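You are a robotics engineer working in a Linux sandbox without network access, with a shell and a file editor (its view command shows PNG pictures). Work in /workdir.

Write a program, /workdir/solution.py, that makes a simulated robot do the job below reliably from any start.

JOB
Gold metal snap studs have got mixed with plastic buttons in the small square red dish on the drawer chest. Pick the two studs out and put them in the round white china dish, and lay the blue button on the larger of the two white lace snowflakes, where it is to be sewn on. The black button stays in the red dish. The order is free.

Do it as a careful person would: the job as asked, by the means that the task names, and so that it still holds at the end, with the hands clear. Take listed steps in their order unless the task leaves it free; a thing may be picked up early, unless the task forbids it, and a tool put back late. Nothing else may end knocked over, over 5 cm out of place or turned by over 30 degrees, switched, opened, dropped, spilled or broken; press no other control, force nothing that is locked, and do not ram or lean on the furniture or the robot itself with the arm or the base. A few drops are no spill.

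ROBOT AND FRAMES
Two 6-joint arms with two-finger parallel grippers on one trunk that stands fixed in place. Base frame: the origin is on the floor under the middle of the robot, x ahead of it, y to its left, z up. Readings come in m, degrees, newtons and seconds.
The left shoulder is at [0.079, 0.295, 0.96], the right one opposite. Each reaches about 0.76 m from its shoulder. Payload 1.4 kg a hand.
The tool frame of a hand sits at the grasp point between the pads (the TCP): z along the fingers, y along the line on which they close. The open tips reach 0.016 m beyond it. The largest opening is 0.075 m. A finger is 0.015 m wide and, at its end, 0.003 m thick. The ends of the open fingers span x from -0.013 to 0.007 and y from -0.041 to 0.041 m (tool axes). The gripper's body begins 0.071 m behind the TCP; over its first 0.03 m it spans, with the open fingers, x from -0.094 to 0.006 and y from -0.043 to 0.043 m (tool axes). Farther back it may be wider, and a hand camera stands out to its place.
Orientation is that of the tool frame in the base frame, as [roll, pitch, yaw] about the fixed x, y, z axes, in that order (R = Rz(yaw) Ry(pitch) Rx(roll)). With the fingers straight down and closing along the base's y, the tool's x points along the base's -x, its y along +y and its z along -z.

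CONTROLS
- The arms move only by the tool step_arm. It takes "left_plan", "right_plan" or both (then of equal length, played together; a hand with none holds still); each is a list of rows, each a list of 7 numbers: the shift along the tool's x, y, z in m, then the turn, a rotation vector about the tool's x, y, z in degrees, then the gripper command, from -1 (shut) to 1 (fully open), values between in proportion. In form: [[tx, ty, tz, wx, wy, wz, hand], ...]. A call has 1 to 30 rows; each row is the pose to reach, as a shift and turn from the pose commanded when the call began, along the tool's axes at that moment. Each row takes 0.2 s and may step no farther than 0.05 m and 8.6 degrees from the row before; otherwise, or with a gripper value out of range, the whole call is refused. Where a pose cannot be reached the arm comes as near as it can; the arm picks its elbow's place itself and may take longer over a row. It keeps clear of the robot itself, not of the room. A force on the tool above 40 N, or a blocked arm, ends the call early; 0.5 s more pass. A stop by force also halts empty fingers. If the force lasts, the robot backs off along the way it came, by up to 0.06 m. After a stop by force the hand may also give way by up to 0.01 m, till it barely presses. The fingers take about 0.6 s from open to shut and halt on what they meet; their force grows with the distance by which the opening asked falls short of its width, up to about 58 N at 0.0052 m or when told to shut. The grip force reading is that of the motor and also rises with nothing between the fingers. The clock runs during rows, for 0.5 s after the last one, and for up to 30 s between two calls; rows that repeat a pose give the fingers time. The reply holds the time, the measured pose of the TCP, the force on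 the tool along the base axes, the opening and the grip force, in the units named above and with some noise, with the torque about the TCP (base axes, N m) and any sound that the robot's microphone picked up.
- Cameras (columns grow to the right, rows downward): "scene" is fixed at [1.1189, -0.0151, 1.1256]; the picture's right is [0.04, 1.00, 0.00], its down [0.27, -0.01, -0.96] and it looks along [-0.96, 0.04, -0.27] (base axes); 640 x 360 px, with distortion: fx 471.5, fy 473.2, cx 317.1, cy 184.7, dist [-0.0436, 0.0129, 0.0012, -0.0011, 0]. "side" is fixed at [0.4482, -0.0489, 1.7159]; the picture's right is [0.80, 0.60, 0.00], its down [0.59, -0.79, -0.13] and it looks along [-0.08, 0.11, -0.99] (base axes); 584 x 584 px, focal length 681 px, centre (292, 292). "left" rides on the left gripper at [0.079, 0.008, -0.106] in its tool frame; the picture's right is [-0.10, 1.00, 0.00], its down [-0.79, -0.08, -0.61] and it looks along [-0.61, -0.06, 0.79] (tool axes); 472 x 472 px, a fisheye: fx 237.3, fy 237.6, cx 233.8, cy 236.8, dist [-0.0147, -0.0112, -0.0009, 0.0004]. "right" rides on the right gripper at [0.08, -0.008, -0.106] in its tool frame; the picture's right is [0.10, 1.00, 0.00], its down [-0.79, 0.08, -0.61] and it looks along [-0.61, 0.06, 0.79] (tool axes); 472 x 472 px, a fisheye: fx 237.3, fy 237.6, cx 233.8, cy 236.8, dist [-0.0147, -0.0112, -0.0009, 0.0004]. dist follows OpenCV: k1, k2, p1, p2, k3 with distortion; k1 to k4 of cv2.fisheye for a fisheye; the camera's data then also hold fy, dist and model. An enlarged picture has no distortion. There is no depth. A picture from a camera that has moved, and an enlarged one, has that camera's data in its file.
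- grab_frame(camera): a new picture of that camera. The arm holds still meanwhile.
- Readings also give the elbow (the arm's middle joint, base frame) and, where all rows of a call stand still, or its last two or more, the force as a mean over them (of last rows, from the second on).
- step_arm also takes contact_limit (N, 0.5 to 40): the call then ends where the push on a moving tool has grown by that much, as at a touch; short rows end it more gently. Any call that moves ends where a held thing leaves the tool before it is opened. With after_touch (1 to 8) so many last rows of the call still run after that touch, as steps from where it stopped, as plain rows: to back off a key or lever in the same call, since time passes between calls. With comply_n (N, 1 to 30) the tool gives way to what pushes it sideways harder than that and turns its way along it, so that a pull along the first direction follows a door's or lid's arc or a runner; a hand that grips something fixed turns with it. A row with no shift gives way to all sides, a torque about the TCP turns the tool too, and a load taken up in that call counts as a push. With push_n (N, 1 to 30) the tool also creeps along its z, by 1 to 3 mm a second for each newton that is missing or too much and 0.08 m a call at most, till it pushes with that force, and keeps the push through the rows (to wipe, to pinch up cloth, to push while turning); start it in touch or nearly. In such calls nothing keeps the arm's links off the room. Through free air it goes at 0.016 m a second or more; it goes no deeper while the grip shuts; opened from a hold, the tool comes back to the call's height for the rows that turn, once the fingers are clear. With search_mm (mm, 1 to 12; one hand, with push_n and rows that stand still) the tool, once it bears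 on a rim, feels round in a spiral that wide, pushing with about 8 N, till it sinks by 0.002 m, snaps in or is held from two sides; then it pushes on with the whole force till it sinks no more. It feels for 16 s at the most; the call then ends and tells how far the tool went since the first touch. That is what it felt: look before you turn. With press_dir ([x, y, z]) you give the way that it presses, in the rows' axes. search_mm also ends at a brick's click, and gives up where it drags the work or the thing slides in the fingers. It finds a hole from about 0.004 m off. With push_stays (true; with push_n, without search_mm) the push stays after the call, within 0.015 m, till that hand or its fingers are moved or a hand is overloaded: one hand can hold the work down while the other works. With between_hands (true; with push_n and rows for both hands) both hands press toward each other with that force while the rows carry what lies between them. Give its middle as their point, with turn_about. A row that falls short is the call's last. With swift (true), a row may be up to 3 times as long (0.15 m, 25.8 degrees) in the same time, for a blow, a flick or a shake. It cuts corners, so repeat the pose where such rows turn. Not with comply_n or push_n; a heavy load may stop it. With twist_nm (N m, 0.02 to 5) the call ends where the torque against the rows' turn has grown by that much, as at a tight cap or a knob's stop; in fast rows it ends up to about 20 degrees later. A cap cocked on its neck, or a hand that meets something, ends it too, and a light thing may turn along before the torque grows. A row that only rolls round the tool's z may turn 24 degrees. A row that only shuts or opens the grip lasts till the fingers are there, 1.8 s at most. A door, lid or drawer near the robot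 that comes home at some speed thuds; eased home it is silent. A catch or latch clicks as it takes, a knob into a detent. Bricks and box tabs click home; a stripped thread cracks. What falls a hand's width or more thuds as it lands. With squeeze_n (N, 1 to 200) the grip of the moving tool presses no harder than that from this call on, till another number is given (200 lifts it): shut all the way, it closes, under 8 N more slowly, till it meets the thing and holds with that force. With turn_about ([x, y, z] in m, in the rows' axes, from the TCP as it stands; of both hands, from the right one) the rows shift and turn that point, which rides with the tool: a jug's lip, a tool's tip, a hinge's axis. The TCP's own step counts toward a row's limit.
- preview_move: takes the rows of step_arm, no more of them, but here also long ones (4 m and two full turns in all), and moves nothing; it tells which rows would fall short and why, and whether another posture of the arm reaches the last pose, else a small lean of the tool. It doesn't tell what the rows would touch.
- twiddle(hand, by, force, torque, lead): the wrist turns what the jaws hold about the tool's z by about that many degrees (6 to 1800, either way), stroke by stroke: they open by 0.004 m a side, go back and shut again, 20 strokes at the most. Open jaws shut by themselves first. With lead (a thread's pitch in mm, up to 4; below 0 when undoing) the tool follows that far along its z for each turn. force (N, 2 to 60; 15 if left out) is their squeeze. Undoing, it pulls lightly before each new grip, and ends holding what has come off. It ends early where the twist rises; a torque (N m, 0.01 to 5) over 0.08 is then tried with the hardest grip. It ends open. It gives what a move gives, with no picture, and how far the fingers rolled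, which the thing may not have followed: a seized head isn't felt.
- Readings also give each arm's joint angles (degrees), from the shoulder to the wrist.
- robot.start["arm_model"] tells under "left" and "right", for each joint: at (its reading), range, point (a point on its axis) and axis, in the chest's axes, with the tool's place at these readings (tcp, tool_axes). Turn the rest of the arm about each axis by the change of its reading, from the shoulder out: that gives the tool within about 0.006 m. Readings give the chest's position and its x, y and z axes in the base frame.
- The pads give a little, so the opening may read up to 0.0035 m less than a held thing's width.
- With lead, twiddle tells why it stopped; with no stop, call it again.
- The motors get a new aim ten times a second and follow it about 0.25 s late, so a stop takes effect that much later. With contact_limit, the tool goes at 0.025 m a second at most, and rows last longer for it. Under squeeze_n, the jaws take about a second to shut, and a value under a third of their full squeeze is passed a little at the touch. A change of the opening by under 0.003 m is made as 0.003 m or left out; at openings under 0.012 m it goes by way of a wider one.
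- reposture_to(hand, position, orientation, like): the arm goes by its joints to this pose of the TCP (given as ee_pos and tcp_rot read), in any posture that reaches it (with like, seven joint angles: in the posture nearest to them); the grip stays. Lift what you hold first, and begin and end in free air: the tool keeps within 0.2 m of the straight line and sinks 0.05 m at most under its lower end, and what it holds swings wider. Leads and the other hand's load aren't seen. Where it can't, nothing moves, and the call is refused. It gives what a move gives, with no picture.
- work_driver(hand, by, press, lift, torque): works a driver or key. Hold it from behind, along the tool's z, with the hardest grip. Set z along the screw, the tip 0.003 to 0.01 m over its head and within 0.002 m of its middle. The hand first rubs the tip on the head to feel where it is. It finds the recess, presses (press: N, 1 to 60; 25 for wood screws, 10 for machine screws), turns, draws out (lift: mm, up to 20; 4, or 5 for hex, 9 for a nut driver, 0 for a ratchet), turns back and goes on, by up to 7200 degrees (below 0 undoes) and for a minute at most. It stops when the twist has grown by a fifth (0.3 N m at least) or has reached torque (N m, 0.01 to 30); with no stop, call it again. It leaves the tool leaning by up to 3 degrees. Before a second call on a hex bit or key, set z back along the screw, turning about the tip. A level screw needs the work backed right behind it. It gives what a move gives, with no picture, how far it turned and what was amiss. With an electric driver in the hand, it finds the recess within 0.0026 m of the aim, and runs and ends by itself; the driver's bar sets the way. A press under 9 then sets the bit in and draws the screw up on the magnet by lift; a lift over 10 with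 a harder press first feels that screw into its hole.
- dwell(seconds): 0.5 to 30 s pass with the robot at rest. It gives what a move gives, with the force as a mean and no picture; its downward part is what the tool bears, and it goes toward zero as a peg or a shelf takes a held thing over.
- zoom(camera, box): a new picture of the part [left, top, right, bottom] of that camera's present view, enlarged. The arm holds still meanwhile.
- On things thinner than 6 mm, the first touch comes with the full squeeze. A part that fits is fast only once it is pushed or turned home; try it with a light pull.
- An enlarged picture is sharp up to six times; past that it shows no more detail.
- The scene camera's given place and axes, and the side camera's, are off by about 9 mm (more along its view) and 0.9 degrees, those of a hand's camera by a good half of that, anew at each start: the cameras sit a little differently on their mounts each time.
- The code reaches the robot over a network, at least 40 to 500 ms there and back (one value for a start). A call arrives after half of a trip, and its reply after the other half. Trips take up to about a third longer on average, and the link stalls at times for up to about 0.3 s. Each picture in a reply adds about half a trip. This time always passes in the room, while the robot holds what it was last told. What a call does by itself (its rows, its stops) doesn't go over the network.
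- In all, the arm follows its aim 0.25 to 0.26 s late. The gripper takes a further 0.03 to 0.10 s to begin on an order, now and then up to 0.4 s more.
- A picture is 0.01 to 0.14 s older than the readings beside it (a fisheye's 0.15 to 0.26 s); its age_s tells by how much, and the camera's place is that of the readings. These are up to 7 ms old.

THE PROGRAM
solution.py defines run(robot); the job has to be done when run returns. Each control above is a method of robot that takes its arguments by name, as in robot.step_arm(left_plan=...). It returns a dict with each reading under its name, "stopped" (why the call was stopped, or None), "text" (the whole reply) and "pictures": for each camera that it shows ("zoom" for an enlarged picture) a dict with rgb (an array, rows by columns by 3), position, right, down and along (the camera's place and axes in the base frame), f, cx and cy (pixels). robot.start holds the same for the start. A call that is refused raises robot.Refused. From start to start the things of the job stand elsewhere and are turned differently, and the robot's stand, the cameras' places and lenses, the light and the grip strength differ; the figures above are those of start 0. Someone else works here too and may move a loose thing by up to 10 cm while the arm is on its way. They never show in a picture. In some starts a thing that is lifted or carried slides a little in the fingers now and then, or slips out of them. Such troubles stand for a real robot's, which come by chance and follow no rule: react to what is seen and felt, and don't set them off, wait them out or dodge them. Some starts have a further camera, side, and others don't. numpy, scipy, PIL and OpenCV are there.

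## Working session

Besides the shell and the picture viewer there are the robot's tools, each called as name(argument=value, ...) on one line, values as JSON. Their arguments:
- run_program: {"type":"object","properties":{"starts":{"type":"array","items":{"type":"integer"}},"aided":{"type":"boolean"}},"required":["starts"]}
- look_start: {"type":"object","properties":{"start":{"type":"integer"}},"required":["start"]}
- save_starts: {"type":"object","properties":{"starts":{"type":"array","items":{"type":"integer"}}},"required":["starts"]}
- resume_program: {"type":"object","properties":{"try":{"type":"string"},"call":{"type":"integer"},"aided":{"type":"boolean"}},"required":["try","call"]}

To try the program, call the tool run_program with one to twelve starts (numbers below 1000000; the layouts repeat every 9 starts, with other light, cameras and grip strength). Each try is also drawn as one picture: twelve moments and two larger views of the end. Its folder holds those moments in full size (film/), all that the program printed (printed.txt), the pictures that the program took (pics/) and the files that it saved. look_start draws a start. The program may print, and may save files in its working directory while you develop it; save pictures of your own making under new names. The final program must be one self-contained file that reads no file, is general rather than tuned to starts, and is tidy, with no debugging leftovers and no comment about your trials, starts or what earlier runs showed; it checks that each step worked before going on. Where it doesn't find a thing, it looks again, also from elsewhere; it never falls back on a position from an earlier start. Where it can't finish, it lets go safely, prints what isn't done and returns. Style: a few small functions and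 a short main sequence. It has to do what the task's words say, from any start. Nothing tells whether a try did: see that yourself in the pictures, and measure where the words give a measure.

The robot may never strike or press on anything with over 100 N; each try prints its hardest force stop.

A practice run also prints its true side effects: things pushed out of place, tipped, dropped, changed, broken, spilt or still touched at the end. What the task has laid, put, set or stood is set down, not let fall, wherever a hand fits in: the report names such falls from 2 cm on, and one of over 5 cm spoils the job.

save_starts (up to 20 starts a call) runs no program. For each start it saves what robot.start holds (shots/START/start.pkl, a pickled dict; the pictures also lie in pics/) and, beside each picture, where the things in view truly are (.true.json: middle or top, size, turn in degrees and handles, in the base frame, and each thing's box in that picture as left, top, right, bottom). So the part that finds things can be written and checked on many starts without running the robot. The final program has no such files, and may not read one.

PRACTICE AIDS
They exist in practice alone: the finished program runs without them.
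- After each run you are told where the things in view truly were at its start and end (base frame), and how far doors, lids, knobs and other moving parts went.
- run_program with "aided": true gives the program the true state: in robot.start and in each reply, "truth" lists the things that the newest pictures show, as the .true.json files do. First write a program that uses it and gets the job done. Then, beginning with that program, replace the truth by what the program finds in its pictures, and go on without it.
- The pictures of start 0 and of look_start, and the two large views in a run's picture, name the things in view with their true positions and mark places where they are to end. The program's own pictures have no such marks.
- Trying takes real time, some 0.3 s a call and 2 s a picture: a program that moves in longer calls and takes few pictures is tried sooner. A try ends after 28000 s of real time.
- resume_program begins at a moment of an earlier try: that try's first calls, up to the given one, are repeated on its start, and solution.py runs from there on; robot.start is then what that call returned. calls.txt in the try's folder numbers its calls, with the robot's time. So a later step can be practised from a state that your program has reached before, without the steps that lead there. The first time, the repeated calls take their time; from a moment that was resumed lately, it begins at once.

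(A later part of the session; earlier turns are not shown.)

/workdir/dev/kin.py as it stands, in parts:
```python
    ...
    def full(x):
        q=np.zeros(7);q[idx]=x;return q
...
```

```bash
cd /workdir; head -48 runs/003_start1/printed.txt | cut -c1-150 | sed 's/gap.*None//' ; cat > dev/an1.py <<'E'
import pickle,numpy as np,cv2,sys
from scipy.spatial.transform import Rotation as Rot
np.set_printoptions(precision=1,suppress=True,linewidth=200)
L=pickle.load(open('runs/003_start1/log.pkl','rb'))
ims=[l['pic']['rgb'][...,::-1] for l in L]
sel=[ims[i] for i in (3,4,5,6,9,10,47,48,49,50,53,56)]
cv2.imwrite('dev/a.png',np.vstack([np.hstack(sel[i:i+4]) for i in range(0,12,4)]))
print({k:v for k,v in L[3]['pic'].items() if k!='rgb'})
print(L[9]['truth'] if isinstance(L[9]['truth'],dict) else L[9]['truth'][:2])
E
python3 dev/an1.py | cut -c1-900
```

```text
l dcmd [ -6.3 171.5  -7.9] moved [ -4.9 172.5  -8. ] err [ 1.4  1.  -0.1] [0.4 0.4 0.1] F [4.1, 0.2, 0.5]  2.4 []
r dcmd [ -14.5 -188.2   -8.2] moved [ -14.3 -188.9   -8.8] err [ 0.2 -0.7 -0.6] [-0.5  0.3 -0.3] F [1.9, -0.1, 2.2]  4.5 []
l dcmd [ 100. -290.  -93.] moved [  98.7 -289.4  -89.4] err [0.1 1.6 3.5] [-0.5 -0.2  0.1] F [-5.7, 5.4, -1.2]  7.8 []
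l dcmd [0. 0. 0.] moved [ 0.2  0.8 -8.3] err [ 0.3  2.4 -4.8] [0.7 0.6 0.7] F [7.3, -5.2, 0.4]  10.1 []
l dcmd [ 50.   0. -20.] moved [ 49.2  -1.7 -17.8] err [-0.5  0.7 -2.6] [0.4 0.3 0.4] F [4.1, -3.0, 0.4]  11.6 []
l dcmd [ 0. 40.  0.] moved [ 0.  39.8 -1. ] err [-0.5  0.5 -3.6] [0.6 0.6 0.4] F [5.4, -3.2, 0.7]  13.1 []
l dcmd [  0. -80.   0.] moved [  0.5 -79.2   7. ] err [0.  1.3 3.4] [-0.4 -0.1 -0.2] F [-5.2, 4.8, -1.3]  14.7 []
l dcmd [  0.  40. -50.] moved [ -0.5  39.2 -58.4] err [-0.5  0.5 -5. ] [0.6 0.5 0.4] F [5.1, -3.7, -1.0]  16.4 []
l dcmd [0. 0. 0.] moved [1.6 0.3 7.1] err [1.1 0.8 2.1] [-0.3  0.   0. ] F [-3.2, 3.2, -0.7]  18.5 []
l dcmd [0. 0. 0.] moved [-1.6 -0.6 -1.2] err [-0.5  0.2  0.9] [ 0.3 -0.1  0.4] F [-3.8, 1.1, -0.2]  21.4 []
l dcmd [0. 0. 0.] moved [ 0.4  2.6 -6.7] err [-0.1  2.8 -5.8] [ 0.4  0.8 -0.1] F [4.4, -2.5, -2.4]  23.5 []
l dcmd [0. 0. 0.] moved [ 0.4 -1.   9.3] err [0.3 1.8 3.5] [-0.2 -0.5 -0. ] F [-4.9, 3.5, -0.2]  25.2 []
small
l dcmd [2. 0. 0.] moved [ 2.1 -1.3  0.4] err [0.4 0.5 3.9] [-0.3 -0.6 -0. ] F [-5.3, 3.2, -0.3]  26.2 []
l dcmd [2. 0. 0.] moved [ 2.  -0.8 -0.2] err [ 0.4 -0.3  3.7] [-0.4 -0.7  0.1] F [-3.2, 2.0, 0.7]  27.3 []
l dcmd [2. 0. 0.] moved [ 1.2 -0.1  0.2] err [-0.4 -0.4  3.9] [-0.3 -0.6  0.2] F [-4.3, 3.1, -0.9]  28.4 []
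l dcmd [-2.  0.  0.] moved [-0.2 -0.3  0.1] err [ 1.4 -0.7  4. ] [-0.3 -0.6  0.1] F [0.0, 0.5, 0.3]  29.5 []
l dcmd [-2.  0.  0.] moved [-2.4  0.7 -2.2] err [1.  0.  1.8] [-0.1 -0.3 -0. ] F [2.3, -1.1, 0.9]  30.6 []
l dcmd [-2.  0.  0.] moved [-1.3  0.3 -1.3] err [1.7 0.3 0.5] [ 0.  -0.1 -0. ] F [3.0, -2.0, 1.3]  31.7 []
l dcmd [-2.  0.  0.] moved [-3.6  2.1 -4.2] err [ 0.1  2.4 -3.7] [ 0.4  0.3 -0. ] F [5.2, -2.8, 0.4]  32.7 []
l dcmd [-2.  0.  0.] moved [-2.7  1.1 -3.1] err [-0.6  3.5 -6.8] [ 0.6  0.7 -0. ] F [5.8, -3.5, -1.5]  34.2 []
l dcmd [4. 0. 0.] moved [ 1.9 -1.1  2.6] err [-2.7  2.4 -4.2] [0.4 0.4 0.1] F [-1.9, 0.4, -0.8]  35.3 []
l dcmd [0. 0. 0.] moved [0. 0. 0.] err [-2.7  2.4 -4.2] [0.4 0.4 0.1] F [-0.7, 2.1, -0.5]  36.3 []
l dcmd [0. 0. 0.] moved [0. 0. 0.] err [-2.7  2.4 -4.2] [0.4 0.4 0.1] F [-1.8, 1.4, -1.0]  37.4 []
l dcmd [0. 2. 0.] moved [ 0.8  0.9 -0.4] err [-1.9  1.3 -4.6] [0.4 0.4 0.2] F [1.6, -1.5, -1.8]  38.5 []
l dcmd [0. 2. 0.] moved [ 0.2  1.2 -0.8] err [-1.7  0.5 -5.4] [0.4 0.4 0.2] F [4.3, -3.1, -0.9]  39.6 []
l dcmd [0. 2. 0.] moved [-1.3  1.5 -0.8] err [-3.   0.  -6.2] [0.5 0.5 0.2] F [1.8, -1.8, -0.9]  40.7 []
l dcmd [ 0. -2.  0.] moved [-0.2 -0.4  0. ] err [-3.2  1.6 -6.2] [0.5 0.5 0.1] F [-0.2, -0.1, -0.8]  41.8 []
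l dcmd [ 0. -2.  0.] moved [ 1.3 -1.9  1.6] err [-1.9  1.7 -4.6] [ 0.3  0.3 -0. ] F [-2.2, 0.9, -0.8]  42.9 []
l dcmd [ 0. -2.  0.] moved [ 1.6 -2.1  2.9] err [-0.3  1.6 -1.7] [ 0.1 -0.1 -0. ] F [-2.2, 2.3, -0.6]  43.9 []
l dcmd [ 0. -2.  0.] moved [ 0.3 -1.1  1.1] err [ 0.   2.5 -0.6] [ 0.  -0.1 -0. ] F [-3.1, 3.5, -0.5]  45.0 []
l dcmd [ 0. -2.  0.] moved [ 0.9 -3.2  3. ] err [0.9 1.3 2.4] [-0.3 -0.4 -0.1] F [-4.6, 4.0, -0.3]  46.1 []
l dcmd [0. 4. 0.] moved [-0.1  1.6 -0.9] err [ 0.8 -1.1  1.5] [-0.2 -0.3  0. ] F [1.6, -1.8, 0.2]  47.2 []
l dcmd [0. 0. 0.] moved [0. 0. 0.] err [ 0.8 -1.1  1.5] [-0.2 -0.3  0. ] F [2.4, -2.0, -0.2]  48.2 []
l dcmd [0. 0. 0.] moved [0. 0. 0.] err [ 0.8 -1.1  1.5] [-0.2 -0.3  0. ] F [2.5, -2.5, 1.1]  49.3 []
l dcmd [0. 0. 2.] moved [0.3 0.4 0. ] err [ 1.1 -0.7 -0.5] [-0.2 -0.3  0.1] F [2.0, -1.4, 0.1]  50.4 []
l dcmd [0. 0. 2.] moved [-0.7  0.1  0. ] err [ 0.4 -0.6 -2.5] [-0.2 -0.2  0.1] F [1.3, -1.1, -1.2]  51.5 []
l dcmd [0. 0. 2.] moved [-1.8  2.2  0.4] err [-1.4  1.6 -4.1] [0.3 0.4 0.1] F [-3.6, 4.0, -1.2]  52.6 []
l dcmd [ 0.  0. -2.] moved [-0.1 -0.5  0.2] err [-1.5  1.1 -1.9] [0.2 0.3 0.1] F [-3.2, 2.6, -1.0]  53.7 []
l dcmd [ 0.  0. -2.] moved [ 0.  -0.1 -0.2] err [-1.5  1.  -0.1] [0.2 0.3 0.1] F [-2.5, 1.7, -0.1]  54.7 []
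l dcmd [ 0.  0. -2.] moved [ 0.5 -0.6  0. ] err [-1.   0.4  1.9] [0.1 0.2 0.1] F [-1.3, 1.3, 0.0]  55.8 []
l dcmd [ 0.  0. -2.] moved [ 1.8 -0.6  0.5] err [ 0.8 -0.2  4.4] [-0.1 -0.2  0.1] F [2.4, -2.0, 1.0]  56.9 []
l dcmd [ 0.  0. -2.] moved [ 1.1 -0.6 -0.3] err [ 1.9 -0.8  6.1] [-0.3 -0.4  0.1] F [0.8, -0.8, 1.5]  58.0 []
l dcmd [0. 0. 4.] moved [-0.7 -0.9 -0.1] err [ 1.2 -1.7  2. ] [-0.2 -0.3  0. ] F [-4.2, 2.4, -0.1]  59.0 []
l dcmd [0. 0. 0.] moved [0.5 0.9 0.1] err [ 1.7 -0.8  2.1] [-0.3 -0.4  0.1] F [0.9, -0.1, -0.3]  60.1 []
l dcmd [0. 0. 0.] moved [0. 0. 0.] err [ 1.7 -0.8  2.1] [-0.3 -0.4  0.1] F [-0.6, -0.6, 1.3]  61.2 []
l dcmd [ 0.  0. 50.] moved [-3.5  2.3 37.8] err [ -1.8   1.5 -10.1] [0.7 1.  0.1] F [3.6, -3.7, -2.1]  62.5 []
l dcmd [-150.  290.  113.] moved [-145.6  287.   123.3] err [ 2.6 -1.5  0.2] [-0.  -0.2 -0. ] F [0.5, -0.5, -0.1]  65.6 []
{'position': array([0.2, 0.3, 1.1]), 'right': array([0.1, 1. , 0. ]), 'down': array([ 0.8, -0.1,  0.6]), 'along': array([ 0.6, -0.1, -0.8]), 'f': 282.6, 'cx': 230.5, 'cy': 205.6, 'age_s': 0.209}
[{'name': 'snap stud', 'centre': [0.432, 0.028, 0.767], 'size': [0.013, 0.013, 0.004], 'yaw': -90.0, 'tilt': 1, 'foot_top_z': [0.764, 0.769]}, {'name': 'bead dish', 'centre': [0.46, -0.198, 0.78], 'size': [0.12, 0.117, 0.037], 'yaw': 158.0, 'tilt': 0, 'foot_top_z': [0.762, 0.798]}]
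```

View /workdir/dev/a.png

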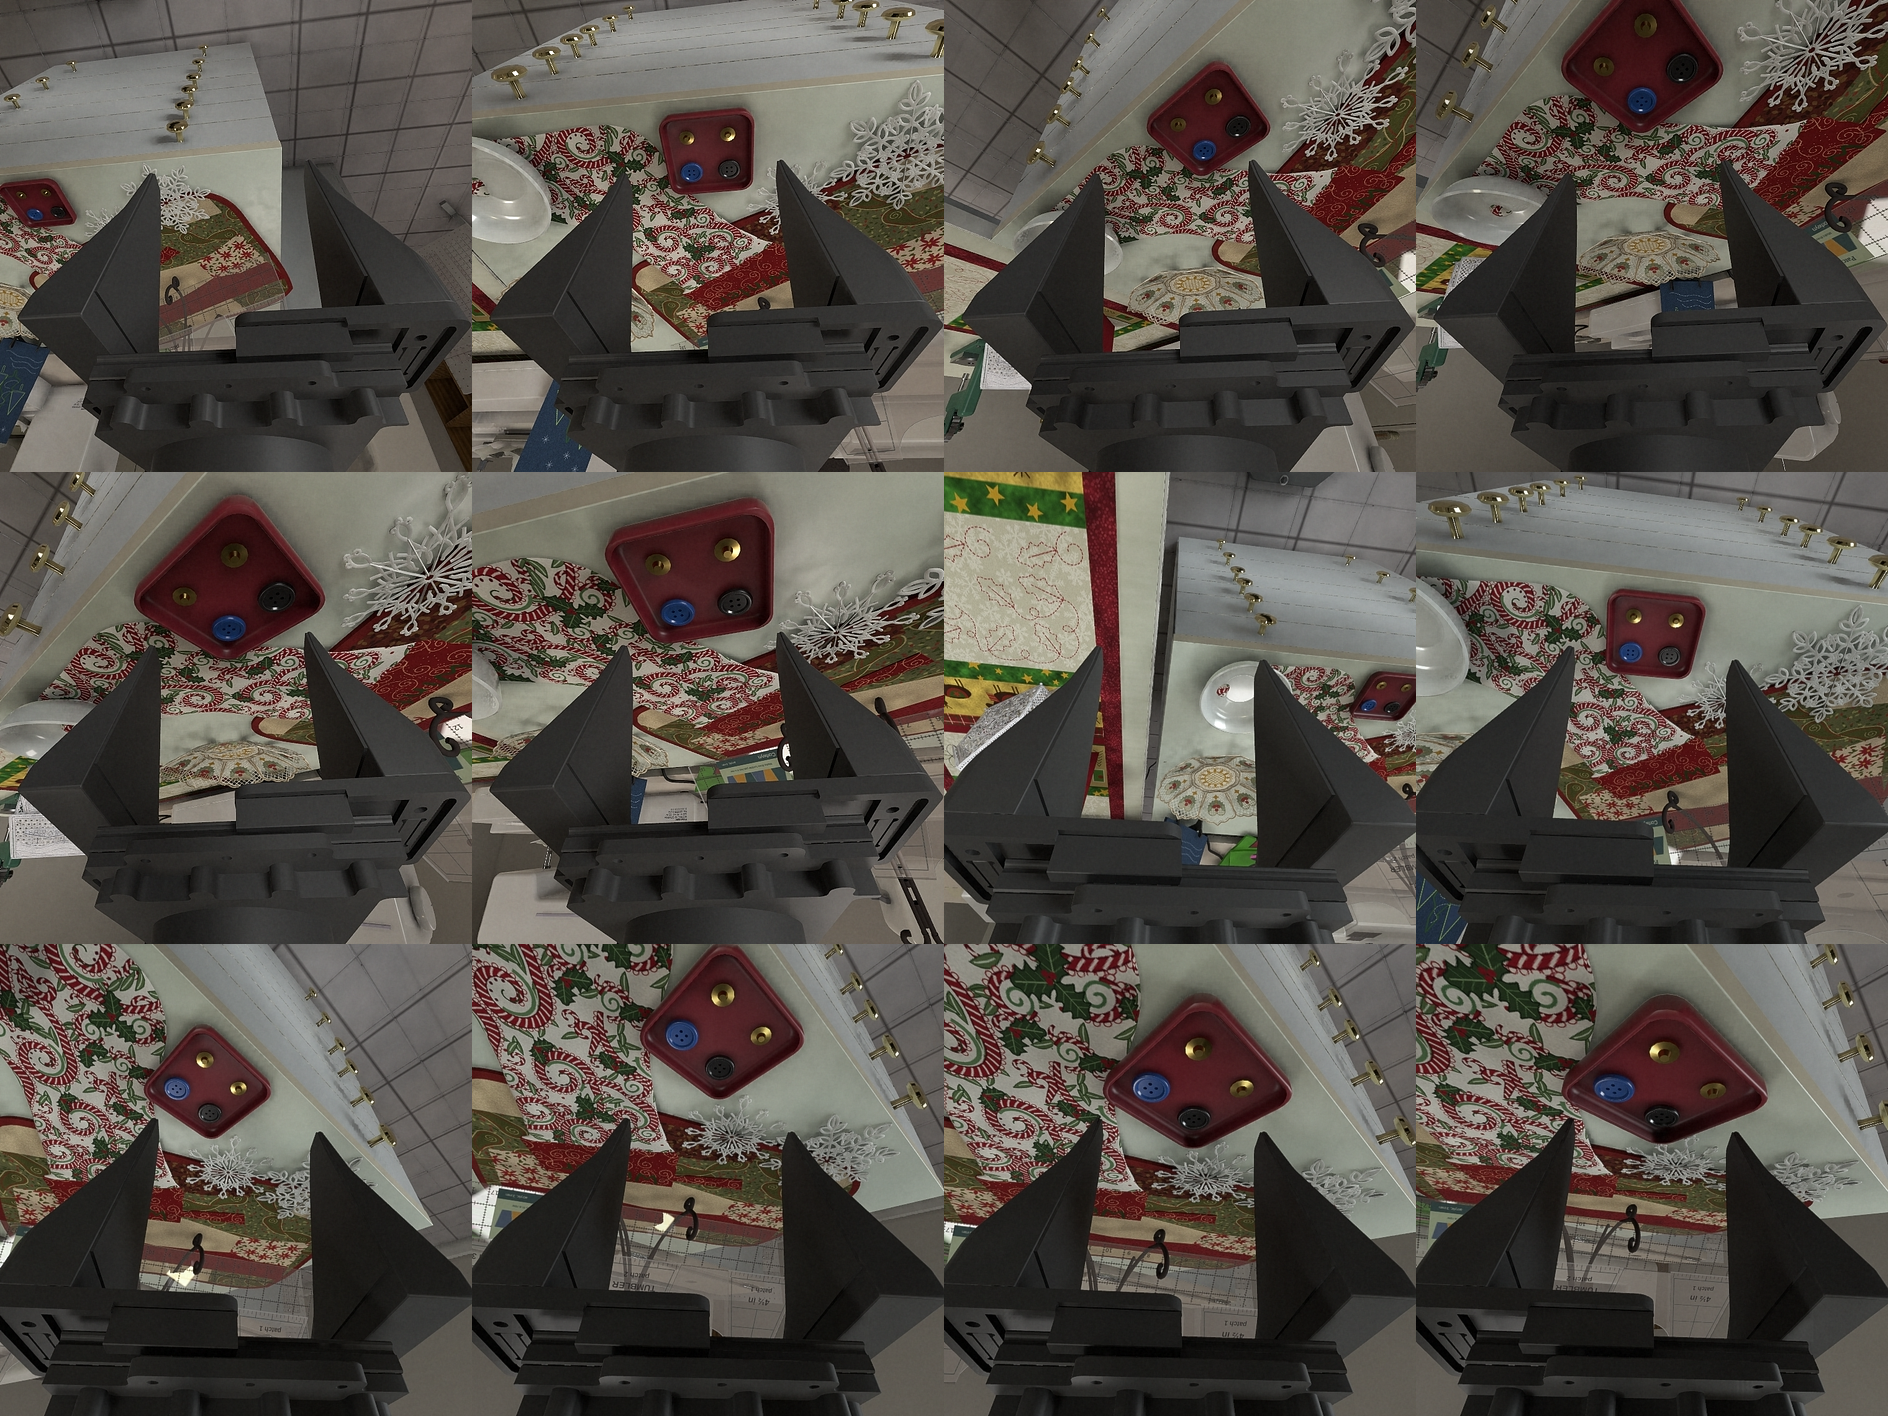

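```bash
cd /workdir && cat > dev/an2.py <<'E'
import pickle,numpy as np,cv2,sys
from scipy.spatial.transform import Rotation as Rot
from scipy.optimize import least_squares
np.set_printoptions(precision=1,suppress=True,linewidth=200)
Z=0.7625
def axes(p): return np.array([p['right'],p['down'],p['along']]).T
def proj(p,X,C=None,R=None):
    C=p['position'] if C is None else C; R=axes(p) if R is None else R
    v=(X-C)@R; return np.stack([p['cx']+p['f']*v[...,0]/v[...,2],p['cy']+p['f']*v[...,1]/v[...,2]],-1)
RES=0.0006
xs=np.arange(0.33,0.72,RES);ys=np.arange(-0.27,0.33,RES)
G=np.stack([*np.meshgrid(xs,ys,indexing='ij'),np.full((len(xs),len(ys)),Z)],-1)
def top(p,C=None,R=None):
    uv=proj(p,G,C,R).astype('f4'); return cv2.remap(p['rgb'],uv[...,0],uv[...,1],cv2.INTER_CUBIC)
def w(pt): return np.c_[xs[0]+pt[:,1]*RES,ys[0]+pt[:,0]*RES,np.full(len(pt),Z)]
sift=cv2.SIFT_create(contrastThreshold=0.02)
def feat(im):
    k,d=sift.detectAndCompute(cv2.cvtColor(im,cv2.COLOR_RGB2GRAY),None); return np.array([x.pt for x in k]),d
L=pickle.load(open(sys.argv[1]+'/log.pkl','rb'))
t=[top(l['pic']) for l in L[:3]]
M=t[0].copy()
for x in t[1:]:
    m=cv2.dilate((M.sum(2)==0).astype('u1'),np.ones((7,7)))>0; M[m]=np.maximum(M[m],x[m])
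cv2.imwrite('dev/map.png',M[...,::-1])
k0,d0=feat(M)
for i,l in enumerate(L[3:]):
    if 12<i<44 and i%4: continue
    p=l['pic'];C,R=p['position'],axes(p)
    for it in range(2):
        k,d=feat(top(p,C,R))
        m=[a for a,b in cv2.BFMatcher().knnMatch(d,d0,k=2) if a.distance<0.75*b.distance]
        a=k[[x.queryIdx for x in m]];b=k0[[x.trainIdx for x in m]]
        H,inl=cv2.findHomography(a,b,cv2.RANSAC,3);inl=inl.ravel()>0
        uv=proj(p,w(a[inl]),C,R);X=w(b[inl])
        r=least_squares(lambda x:(proj(p,X,C+x[:3],Rot.from_rotvec(x[3:]).as_matrix()@R)-uv).ravel(),np.zeros(6),loss='soft_l1',f_scale=0.5)
        C=C+r.x[:3];R=Rot.from_rotvec(r.x[3:]).as_matrix()@R
    s=l['side'];T=Rot.from_euler('xyz',l['read'][s+'_tcp_rot'],degrees=True).as_matrix();P=np.array(l['read'][s+'_ee_pos'])
    E=R@axes(p).T; tcp=C+E@(P-p['position'])
    rv=Rot.from_matrix(E).as_rotvec(degrees=True)
    print(i,s[0],inl.sum(),'%.2f'%r.fun.std(),'rot base',rv,'tool',T.T@rv,'dcam',(C-p['position'])*1000,'dtcp',(tcp-P)*1000,'q',np.array(l['read'][s+'_joint angles'])[[0,1,3,4,5,6]].round())
E
python3 dev/an2.py runs/003_start1; python3 dev/an2.py runs/003_start3 | cut -c1-125
```

```text
0 l 168 0.26 rot base [-0.1 -2.7 -0.5] tool [ 0.1 -2.7  0.5] dcam [-5.   2.7 -3.8] dtcp [-0.2  2.   0.1] q [ -0.   3. 101.  76.  90.  -0.]
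1 l 452 0.38 rot base [-0.7 -2.1 -0.1] tool [ 0.7 -2.1  0.1] dcam [-3.1  1.6 -2.6] dtcp [0.8 0.1 0.5] q [37. 52. 51. 77. 90. 37.]
2 l 383 0.37 rot base [-1.3 -1.8  0. ] tool [ 0.  -2.2 -0. ] dcam [-3.6  1.2 -2.7] dtcp [-0.8 -0.8  1. ] q [40. 43. 67. 61. 91.  4.]
3 l 466 0.47 rot base [-1.  -1.6 -0.3] tool [-0.  -1.8  0.3] dcam [-3.7 -1.1 -0.3] dtcp [-2.1 -2.7  3.2] q [37. 43. 72. 46. 90.  0.]
4 l 357 0.48 rot base [-1.2 -1.7 -0.3] tool [ 0.1 -2.1  0.2] dcam [-3.9  0.  -1.2] dtcp [-2.1 -1.9  2.8] q [33. 38. 81. 42. 89. -4.]
5 l 582 0.44 rot base [-1.4 -1.6 -0.1] tool [ 0.2 -2.1  0. ] dcam [-3.5  0.9 -1.2] dtcp [-1.6 -1.   3.1] q [40. 48. 61. 50. 91.  3.]
6 l 285 0.47 rot base [-1.5 -1.9 -0.2] tool [ 0.1 -2.4  0.2] dcam [-4.9 -0.5 -2.4] dtcp [-2.7 -2.6  2.3] q [37. 47. 78. 37. 90.  0.]
7 l 345 0.35 rot base [-0.6 -2.2 -0.1] tool [ 0.3 -2.3  0. ] dcam [-3.6  0.5 -1. ] dtcp [-0.9 -0.4  3.5] q [ 37.  46.  76.  40. 100.  29.]
8 l 325 0.50 rot base [-1.6 -1.2 -0.2] tool [-0.3 -1.9  0.4] dcam [-3.9 -1.  -0.9] dtcp [-2.9 -3.2  2.8] q [ 36.  46.  76.  40.  80. -29.]
9 l 182 0.37 rot base [-0.8 -2.   0.1] tool [-0.5 -2.1  0.2] dcam [-3.9 -0.7 -0.1] dtcp [-2.  -1.3  4.2] q [36. 39. 94. 18. 90. -0.]
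10 l 293 0.35 rot base [-0.9 -2.1 -0.1] tool [-0.5 -2.2  0.2] dcam [-4.  -0.6 -1. ] dtcp [-1.2 -1.9  3. ] q [36. 49. 70. 45. 90. -0.]
11 l 370 0.48 rot base [-1.5 -2.  -0. ] tool [ 0.  -2.5  0. ] dcam [-4.4  0.9 -2.6] dtcp [-1.7 -1.2  2.1] q [36. 50. 69. 45. 90. -0.]
12 l 365 0.48 rot base [-1.6 -1.9 -0.1] tool [ 0.1 -2.5  0.1] dcam [-4.3  0.6 -2.7] dtcp [-1.8 -1.7  1.9] q [36. 50. 68. 46. 90. -0.]
16 l 331 0.50 rot base [-1.5 -1.9  0. ] tool [ 0.  -2.4 -0. ] dcam [-3.9  0.9 -2.5] dtcp [-1.3 -1.1  1.9] q [36. 50. 69. 46. 90. -0.]
20 l 260 0.49 rot base [-1.4 -1.9 -0. ] tool [ 0.  -2.3  0. ] dcam [-4.3  0.1 -2.2] dtcp [-1.7 -1.9  2. ] q [37. 50. 70. 45. 90.  0.]
24 l 279 0.45 rot base [-1.5 -1.8 -0.2] tool [ 0.1 -2.4  0.2] dcam [-4.9 -1.  -2.4] dtcp [-2.6 -3.4  1.9] q [36. 50. 71. 45. 90. -0.]
28 l 293 0.37 rot base [-0.8 -2.1 -0.1] tool [-0.6 -2.2  0.2] dcam [-4.  -0.6 -1.4] dtcp [-1.2 -1.8  2.6] q [37. 50. 70. 45. 90. -0.]
32 l 298 0.35 rot base [-0.8 -2.  -0.2] tool [-0.5 -2.1  0.3] dcam [-4.5 -1.4 -1.4] dtcp [-1.9 -2.7  2.5] q [37. 50. 69. 45. 90.  0.]
36 l 298 0.48 rot base [-1.5 -2.2 -0. ] tool [-0.1 -2.7  0.1] dcam [-5.5 -0.4 -3.5] dtcp [-2.4 -2.6  1.5] q [37. 50. 69. 46. 90.  0.]
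40 l 303 0.36 rot base [-0.8 -2.1 -0.2] tool [-0.5 -2.1  0.4] dcam [-4.6 -1.8 -0.9] dtcp [-2.  -3.2  3. ] q [37. 50. 69. 45. 90.  0.]
44 r 98 0.28 rot base [-1.3  1.4  0.6] tool [ 1.3  1.4 -0.6] dcam [ 3.   0.8 -3.1] dtcp [ 0.4 -0.8 -5.1] q [  0.   3. 102.  75.  91.   0.]
45 r 523 0.39 rot base [-1.8  1.2  0.4] tool [ 1.8  1.2 -0.4] dcam [ 6.5 -4.2 -7.2] dtcp [ 4.3 -6.9 -9. ] q [39. 57. 40. 82. 90. 39.]
46 r 543 0.35 rot base [-2.4  1.1  0.2] tool [ 1.1  2.4 -0.4] dcam [ 8.2 -1.  -4.7] dtcp [ 6.1 -4.6 -8.7] q [42. 47. 60. 64. 91.  4.]
47 r 413 0.44 rot base [-2.3  1.8  0.4] tool [ 0.5  2.8 -0.7] dcam [ 8.3 -0.2 -2.6] dtcp [ 5.4 -2.6 -8.1] q [39. 46. 66. 48. 90.  0.]
48 r 384 0.46 rot base [-2.1  1.6  0.4] tool [ 0.5  2.6 -0.6] dcam [10.3 -2.1 -3.6] dtcp [ 7.8 -4.2 -8.7] q [42. 52. 53. 54. 91.  3.]
49 r 537 0.38 rot base [-2.8  1.3  0.3] tool [ 1.2  2.8 -0.8] dcam [ 7.   1.5 -3.6] dtcp [ 4.8 -1.7 -9.1] q [35. 40. 77. 44. 89. -3.]
50 r 334 0.50 rot base [-2.3  1.4  0.2] tool [ 0.8  2.6 -0.5] dcam [ 7.6 -1.6 -3.5] dtcp [ 5.5 -4.3 -8.5] q [38. 48. 74. 39. 90. -0.]
51 r 249 0.53 rot base [-2.5  1.9  0.5] tool [-0.9  3.  -0.2] dcam [ 7.   3.2 -1.7] dtcp [ 3.8  0.2 -7.3] q [ 38.  49.  71.  42.  80. -29.]
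52 r 365 0.33 rot base [-2.1  0.6  0.2] tool [ 1.8  0.9 -0.9] dcam [ 5.9 -5.1 -7. ] dtcp [ 5.1 -7.4 -9. ] q [ 39.  49.  72.  42. 100.  29.]
53 r 211 0.48 rot base [-2.7  0.9  0.3] tool [ 1.3  2.4 -1. ] dcam [ 5.6  0.4 -4.3] dtcp [ 4.3 -1.9 -9.6] q [38. 42. 90. 20. 90.  0.]
54 r 320 0.43 rot base [-2.3  1.5  0.4] tool [ 0.7  2.6 -0.6] dcam [ 7.3 -0.4 -3.4] dtcp [ 4.7 -3.2 -8.2] q [38. 53. 63. 48. 90.  0.]
0 l 128 0.26 rot base [ 0.6 -4.8 -0.3] tool [-0.7 -4.8  0.3] dcam [-19.3 -18.1  -3.6] dtcp [-10.6 -17.3   3.1] q [  1.   4. 1
1 l 381 0.40 rot base [-1.7 -4.7 -0.1] tool [ 1.7 -4.7  0.1] dcam [-17.6 -21.7  -4.5] dtcp [ -9.2 -24.9   2.7] q [37. 52. 49.
2 l 351 0.35 rot base [-2.2 -3.7  0.1] tool [-0.4 -4.2 -0. ] dcam [-16.2 -24.2  -0.9] dtcp [-10.5 -27.5   6.3] q [40. 43. 66.
3 l 495 0.43 rot base [-1.9 -3.7 -0. ] tool [-0.6 -4.1  0.3] dcam [-16.9 -24.9   1.7] dtcp [-12.4 -27.3   9.7] q [37. 43. 72.
4 l 376 0.47 rot base [-1.4 -3.9  0. ] tool [-1.1 -4.   0.3] dcam [-17.5 -24.8   2.4] dtcp [-12.6 -26.5  10.1] q [33. 38. 81.
5 l 623 0.44 rot base [-2.  -3.3  0. ] tool [-0.3 -3.9  0.1] dcam [-15.5 -23.6   3.3] dtcp [-11.6 -26.   10.9] q [40. 48. 61.
6 l 240 0.45 rot base [-1.7 -3.5 -0.3] tool [-0.6 -3.8  0.5] dcam [-16.5 -24.8   3.1] dtcp [-12.5 -27.2  10.4] q [37. 47. 78.
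7 l 369 0.41 rot base [-1.5 -3.7  0. ] tool [ 1.  -3.8 -0.3] dcam [-14.7 -23.1   3.5] dtcp [-10.2 -24.9  11.1] q [ 37.  47.  
8 l 337 0.51 rot base [-1.7 -3.3 -0.2] tool [-2.2 -2.9  0.9] dcam [-18.1 -25.3   4.3] dtcp [-14.3 -27.5   9.8] q [ 36.  47.  
9 l 177 0.41 rot base [-1.6 -3.9  0.3] tool [-1.1 -4.1  0.3] dcam [-17.  -23.7   4.5] dtcp [-13.2 -24.7  13.2] q [36. 39. 94.
10 l 330 0.48 rot base [-2.1 -3.9  0.1] tool [-0.6 -4.4  0.1] dcam [-16.4 -23.3   0.4] dtcp [-11.1 -26.    8.5] q [36. 50. 69
11 l 343 0.45 rot base [-2.  -3.8  0. ] tool [-0.6 -4.3  0.2] dcam [-16.8 -23.7   0.5] dtcp [-11.6 -26.5   8.5] q [36. 50. 68
12 l 331 0.45 rot base [-2.1 -3.9 -0. ] tool [-0.6 -4.4  0.2] dcam [-17.3 -24.1  -0. ] dtcp [-12.1 -26.9   8.1] q [36. 51. 68
16 l 283 0.43 rot base [-2.1 -3.9  0. ] tool [-0.6 -4.3  0.1] dcam [-16.5 -23.5  -0.2] dtcp [-11.1 -26.3   7.8] q [37. 51. 68
20 l 263 0.46 rot base [-2.1 -3.9 -0.1] tool [-0.6 -4.3  0.2] dcam [-17.1 -24.2  -0.5] dtcp [-11.9 -27.2   7.5] q [37. 51. 70
24 l 221 0.46 rot base [-2.1 -3.8 -0.2] tool [-0.6 -4.3  0.3] dcam [-17.3 -24.9  -0.6] dtcp [-12.1 -28.    7.3] q [36. 51. 70
28 l 296 0.48 rot base [-2.1 -3.9  0.1] tool [-0.6 -4.4  0.1] dcam [-16.3 -22.9  -0. ] dtcp [-10.9 -25.7   8.1] q [37. 51. 68
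32 l 268 0.36 rot base [-1.4 -3.8 -0.1] tool [-1.1 -3.9  0.4] dcam [-17.  -25.3   2.1] dtcp [-11.9 -27.3   9.2] q [37. 51. 68
36 l 315 0.44 rot base [-2.  -3.8 -0. ] tool [-0.6 -4.3  0.2] dcam [-16.9 -24.4  -0. ] dtcp [-11.7 -27.3   7.9] q [37. 51. 68
40 l 320 0.46 rot base [-2.1 -3.8 -0.1] tool [-0.6 -4.3  0.2] dcam [-16.8 -24.1   0.5] dtcp [-11.7 -27.    8.5] q [37. 51. 69
44 r 105 0.37 rot base [-1.   1.   1.6] tool [ 1.   1.  -1.6] dcam [ -6.3 -11.4   7.6] dtcp [ -8.4 -11.1   6. ] q [  0.   2. 
45 r 532 0.39 rot base [-1.1  0.7  1.4] tool [ 1.1  0.7 -1.4] dcam [ -7.8 -12.7   1.6] dtcp [ -9.3 -12.7   0.4] q [39. 56. 42
46 r 470 0.46 rot base [-1.5  0.7  1.4] tool [ 0.5  1.4 -1.5] dcam [ -9.2 -15.2   2.1] dtcp [-11.8 -16.   -0.4] q [42. 47. 60
47 r 400 0.45 rot base [-1.5  1.1  1.4] tool [-0.   1.8 -1.5] dcam [ -9.9 -13.9   2.4] dtcp [-13.2 -13.9  -1.2] q [39. 46. 67
48 r 332 0.50 rot base [-2.4  0.8  1.3] tool [ 0.8  2.1 -1.6] dcam [ -9.1 -12.2   1.1] dtcp [-11.7 -13.4  -3.1] q [42. 52. 54
49 r 520 0.42 rot base [-1.8  0.6  1.4] tool [ 0.5  1.6 -1.7] dcam [-10.1 -13.5   1.3] dtcp [-12.8 -13.8  -2. ] q [35. 41. 76
50 r 266 0.55 rot base [-1.7  0.6  1.3] tool [ 0.5  1.5 -1.6] dcam [-10.3 -15.1   1.3] dtcp [-12.8 -15.4  -1.9] q [38. 49. 72
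51 r 240 0.59 rot base [-2.3  0.5  1.4] tool [-0.2  2.3 -1.5] dcam [-10.4 -13.3   2.4] dtcp [-13.7 -15.4  -2.1] q [ 38.  49. 
52 r 352 0.45 rot base [-1.8  0.6  1.3] tool [ 1.2  0.8 -1.8] dcam [-10.5 -13.5  -0.8] dtcp [-11.7 -13.4  -2.6] q [ 39.  49. 
53 r 183 0.47 rot base [-2.  -0.   1.5] tool [ 0.7  1.2 -2.1] dcam [-12.8 -14.6  -1.4] dtcp [-14.9 -14.2  -4.3] q [39. 42. 90
54 r 288 0.63 rot base [-1.9  0.4  1.6] tool [ 0.8  1.5 -1.8] dcam [-11.3 -13.1   0.8] dtcp [-13.9 -13.7  -2.2] q [39. 53. 63
```

```bash
cd /workdir && cat > dev/an3.py <<'E'
import pickle,numpy as np,cv2,sys
from scipy.spatial.transform import Rotation as Rot
from scipy.optimize import least_squares
np.set_printoptions(precision=1,suppress=True,linewidth=200)
def axes(p): return np.array([p['right'],p['down'],p['along']]).T
sift=cv2.SIFT_create(contrastThreshold=0.02)
def feat(p):
    k,d=sift.detectAndCompute(cv2.cvtColor(p['rgb'],cv2.COLOR_RGB2GRAY),None); return (np.array([x.pt for x in k])-[p['cx'],p['cy']])/p['f'],d
for run in sys.argv[1:]:
  L=pickle.load(open(run+'/log.pkl','rb'))[3:]
  for i,j in ((3,4),(4,5),(3,5),(3,6),(5,6),(2,3),(47,48),(48,49),(47,49),(47,50),(49,50),(46,47)):
    p,q=L[j]['pic'],L[i]['pic']
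    (k,d),(k0,d0)=feat(p),feat(q)
    m=[a for a,b in cv2.BFMatcher().knnMatch(d,d0,k=2) if a.distance<0.75*b.distance]
    a=k[[x.queryIdx for x in m]];b=k0[[x.trainIdx for x in m]]
    mv=np.linalg.norm(a-b,axis=1)>0.01;a,b=a[mv],b[mv]
    H,inl=cv2.findHomography(a,b,cv2.RANSAC,0.004)
    _,Rs,ts,ns=cv2.decomposeHomographyMat(H,np.eye(3))
    s=np.argmin([(axes(p)@n)[2,0] for n in ns])
    n=axes(p)@ns[s].ravel(); t=axes(p)@(-Rs[s].T@ts[s]).ravel(); B=q['position']-p['position']
    E=Rot.align_vectors([[0,0,-1],B/np.linalg.norm(B)],[n,t/np.linalg.norm(t)],[100,1])[0]
    print(i,j,inl.sum(),len(a),E.as_rotvec(degrees=True),'z %.1f'%(1000*(p['position'][2]-np.linalg.norm(B)/np.linalg.norm(t))))
E
python3 dev/an3.py runs/003_start1 runs/003_start3; python3 -c "
import cv2,numpy as np
d='runs/002_start0/pics/'
a=cv2.imread(d+'023_zoom.png')[205:285,125:305];b=cv2.imread(d+'031_zoom.png')[120:200,300:480];c=cv2.imread(d+'029_zoom.png')[240:320,230:410]
cv2.imwrite('dev/a.png',cv2.resize(np.vstack([cv2.convertScaleAbs(a,alpha=1.8),b,cv2.convertScaleAbs(c,alpha=1.5)]),None,fx=4,fy=4,interpolation=cv2.INTER_CUBIC))"
```

```text
3 4 203 316 [ 0.  -2.   0.1] z 764.1
4 5 91 171 [ 0.  -0.2 -0.4] z 754.4
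3 5 270 354 [-0.3 -1.6 -0.7] z 761.0
3 6 179 264 [  -0.6   -6.1 -124.4] z 761.5
5 6 83 150 [-1.1 -2.5  1.1] z 761.4
2 3 193 224 [-0.9 -1.3  2.1] z 756.8
47 48 246 327 [-2.6  1.8  2.1] z 763.2
48 49 76 166 [-2.7  2.4  0.8] z 766.9
47 49 274 376 [-2.1  1.2 -0.1] z 767.1
47 50 314 433 [-7.5  3.7 -4. ] z 762.3
49 50 275 385 [-2.1  1.5  0.7] z 763.9
46 47 265 320 [-2.5  1.3 -1.2] z 761.9
3 4 315 443 [ 0.2 -3.6  0.5] z 765.8
4 5 156 261 [-1.4 -1.9  0.1] z 758.7
3 5 419 542 [-1.1 -3.  -0.5] z 755.2
3 6 229 323 [-0.7 -2.1 45.2] z 760.5
5 6 103 184 [-1.7 -7.3  9.8] z 756.1
2 3 262 322 [-0.6 -2.6 -0. ] z 746.1
47 48 253 372 [-1.4  1.4  2.5] z 759.4
48 49 89 183 [0.4 3.2 1.7] z 767.0
47 49 338 448 [-1.9  1.7 -0.3] z 764.6
47 50 385 483 [  2.9  -0.2 -73.3] z 760.9
49 50 258 375 [-1.5  0.8  0.8] z 759.6
46 47 317 393 [-1.5  0.2 -0.3] z 763.2
```

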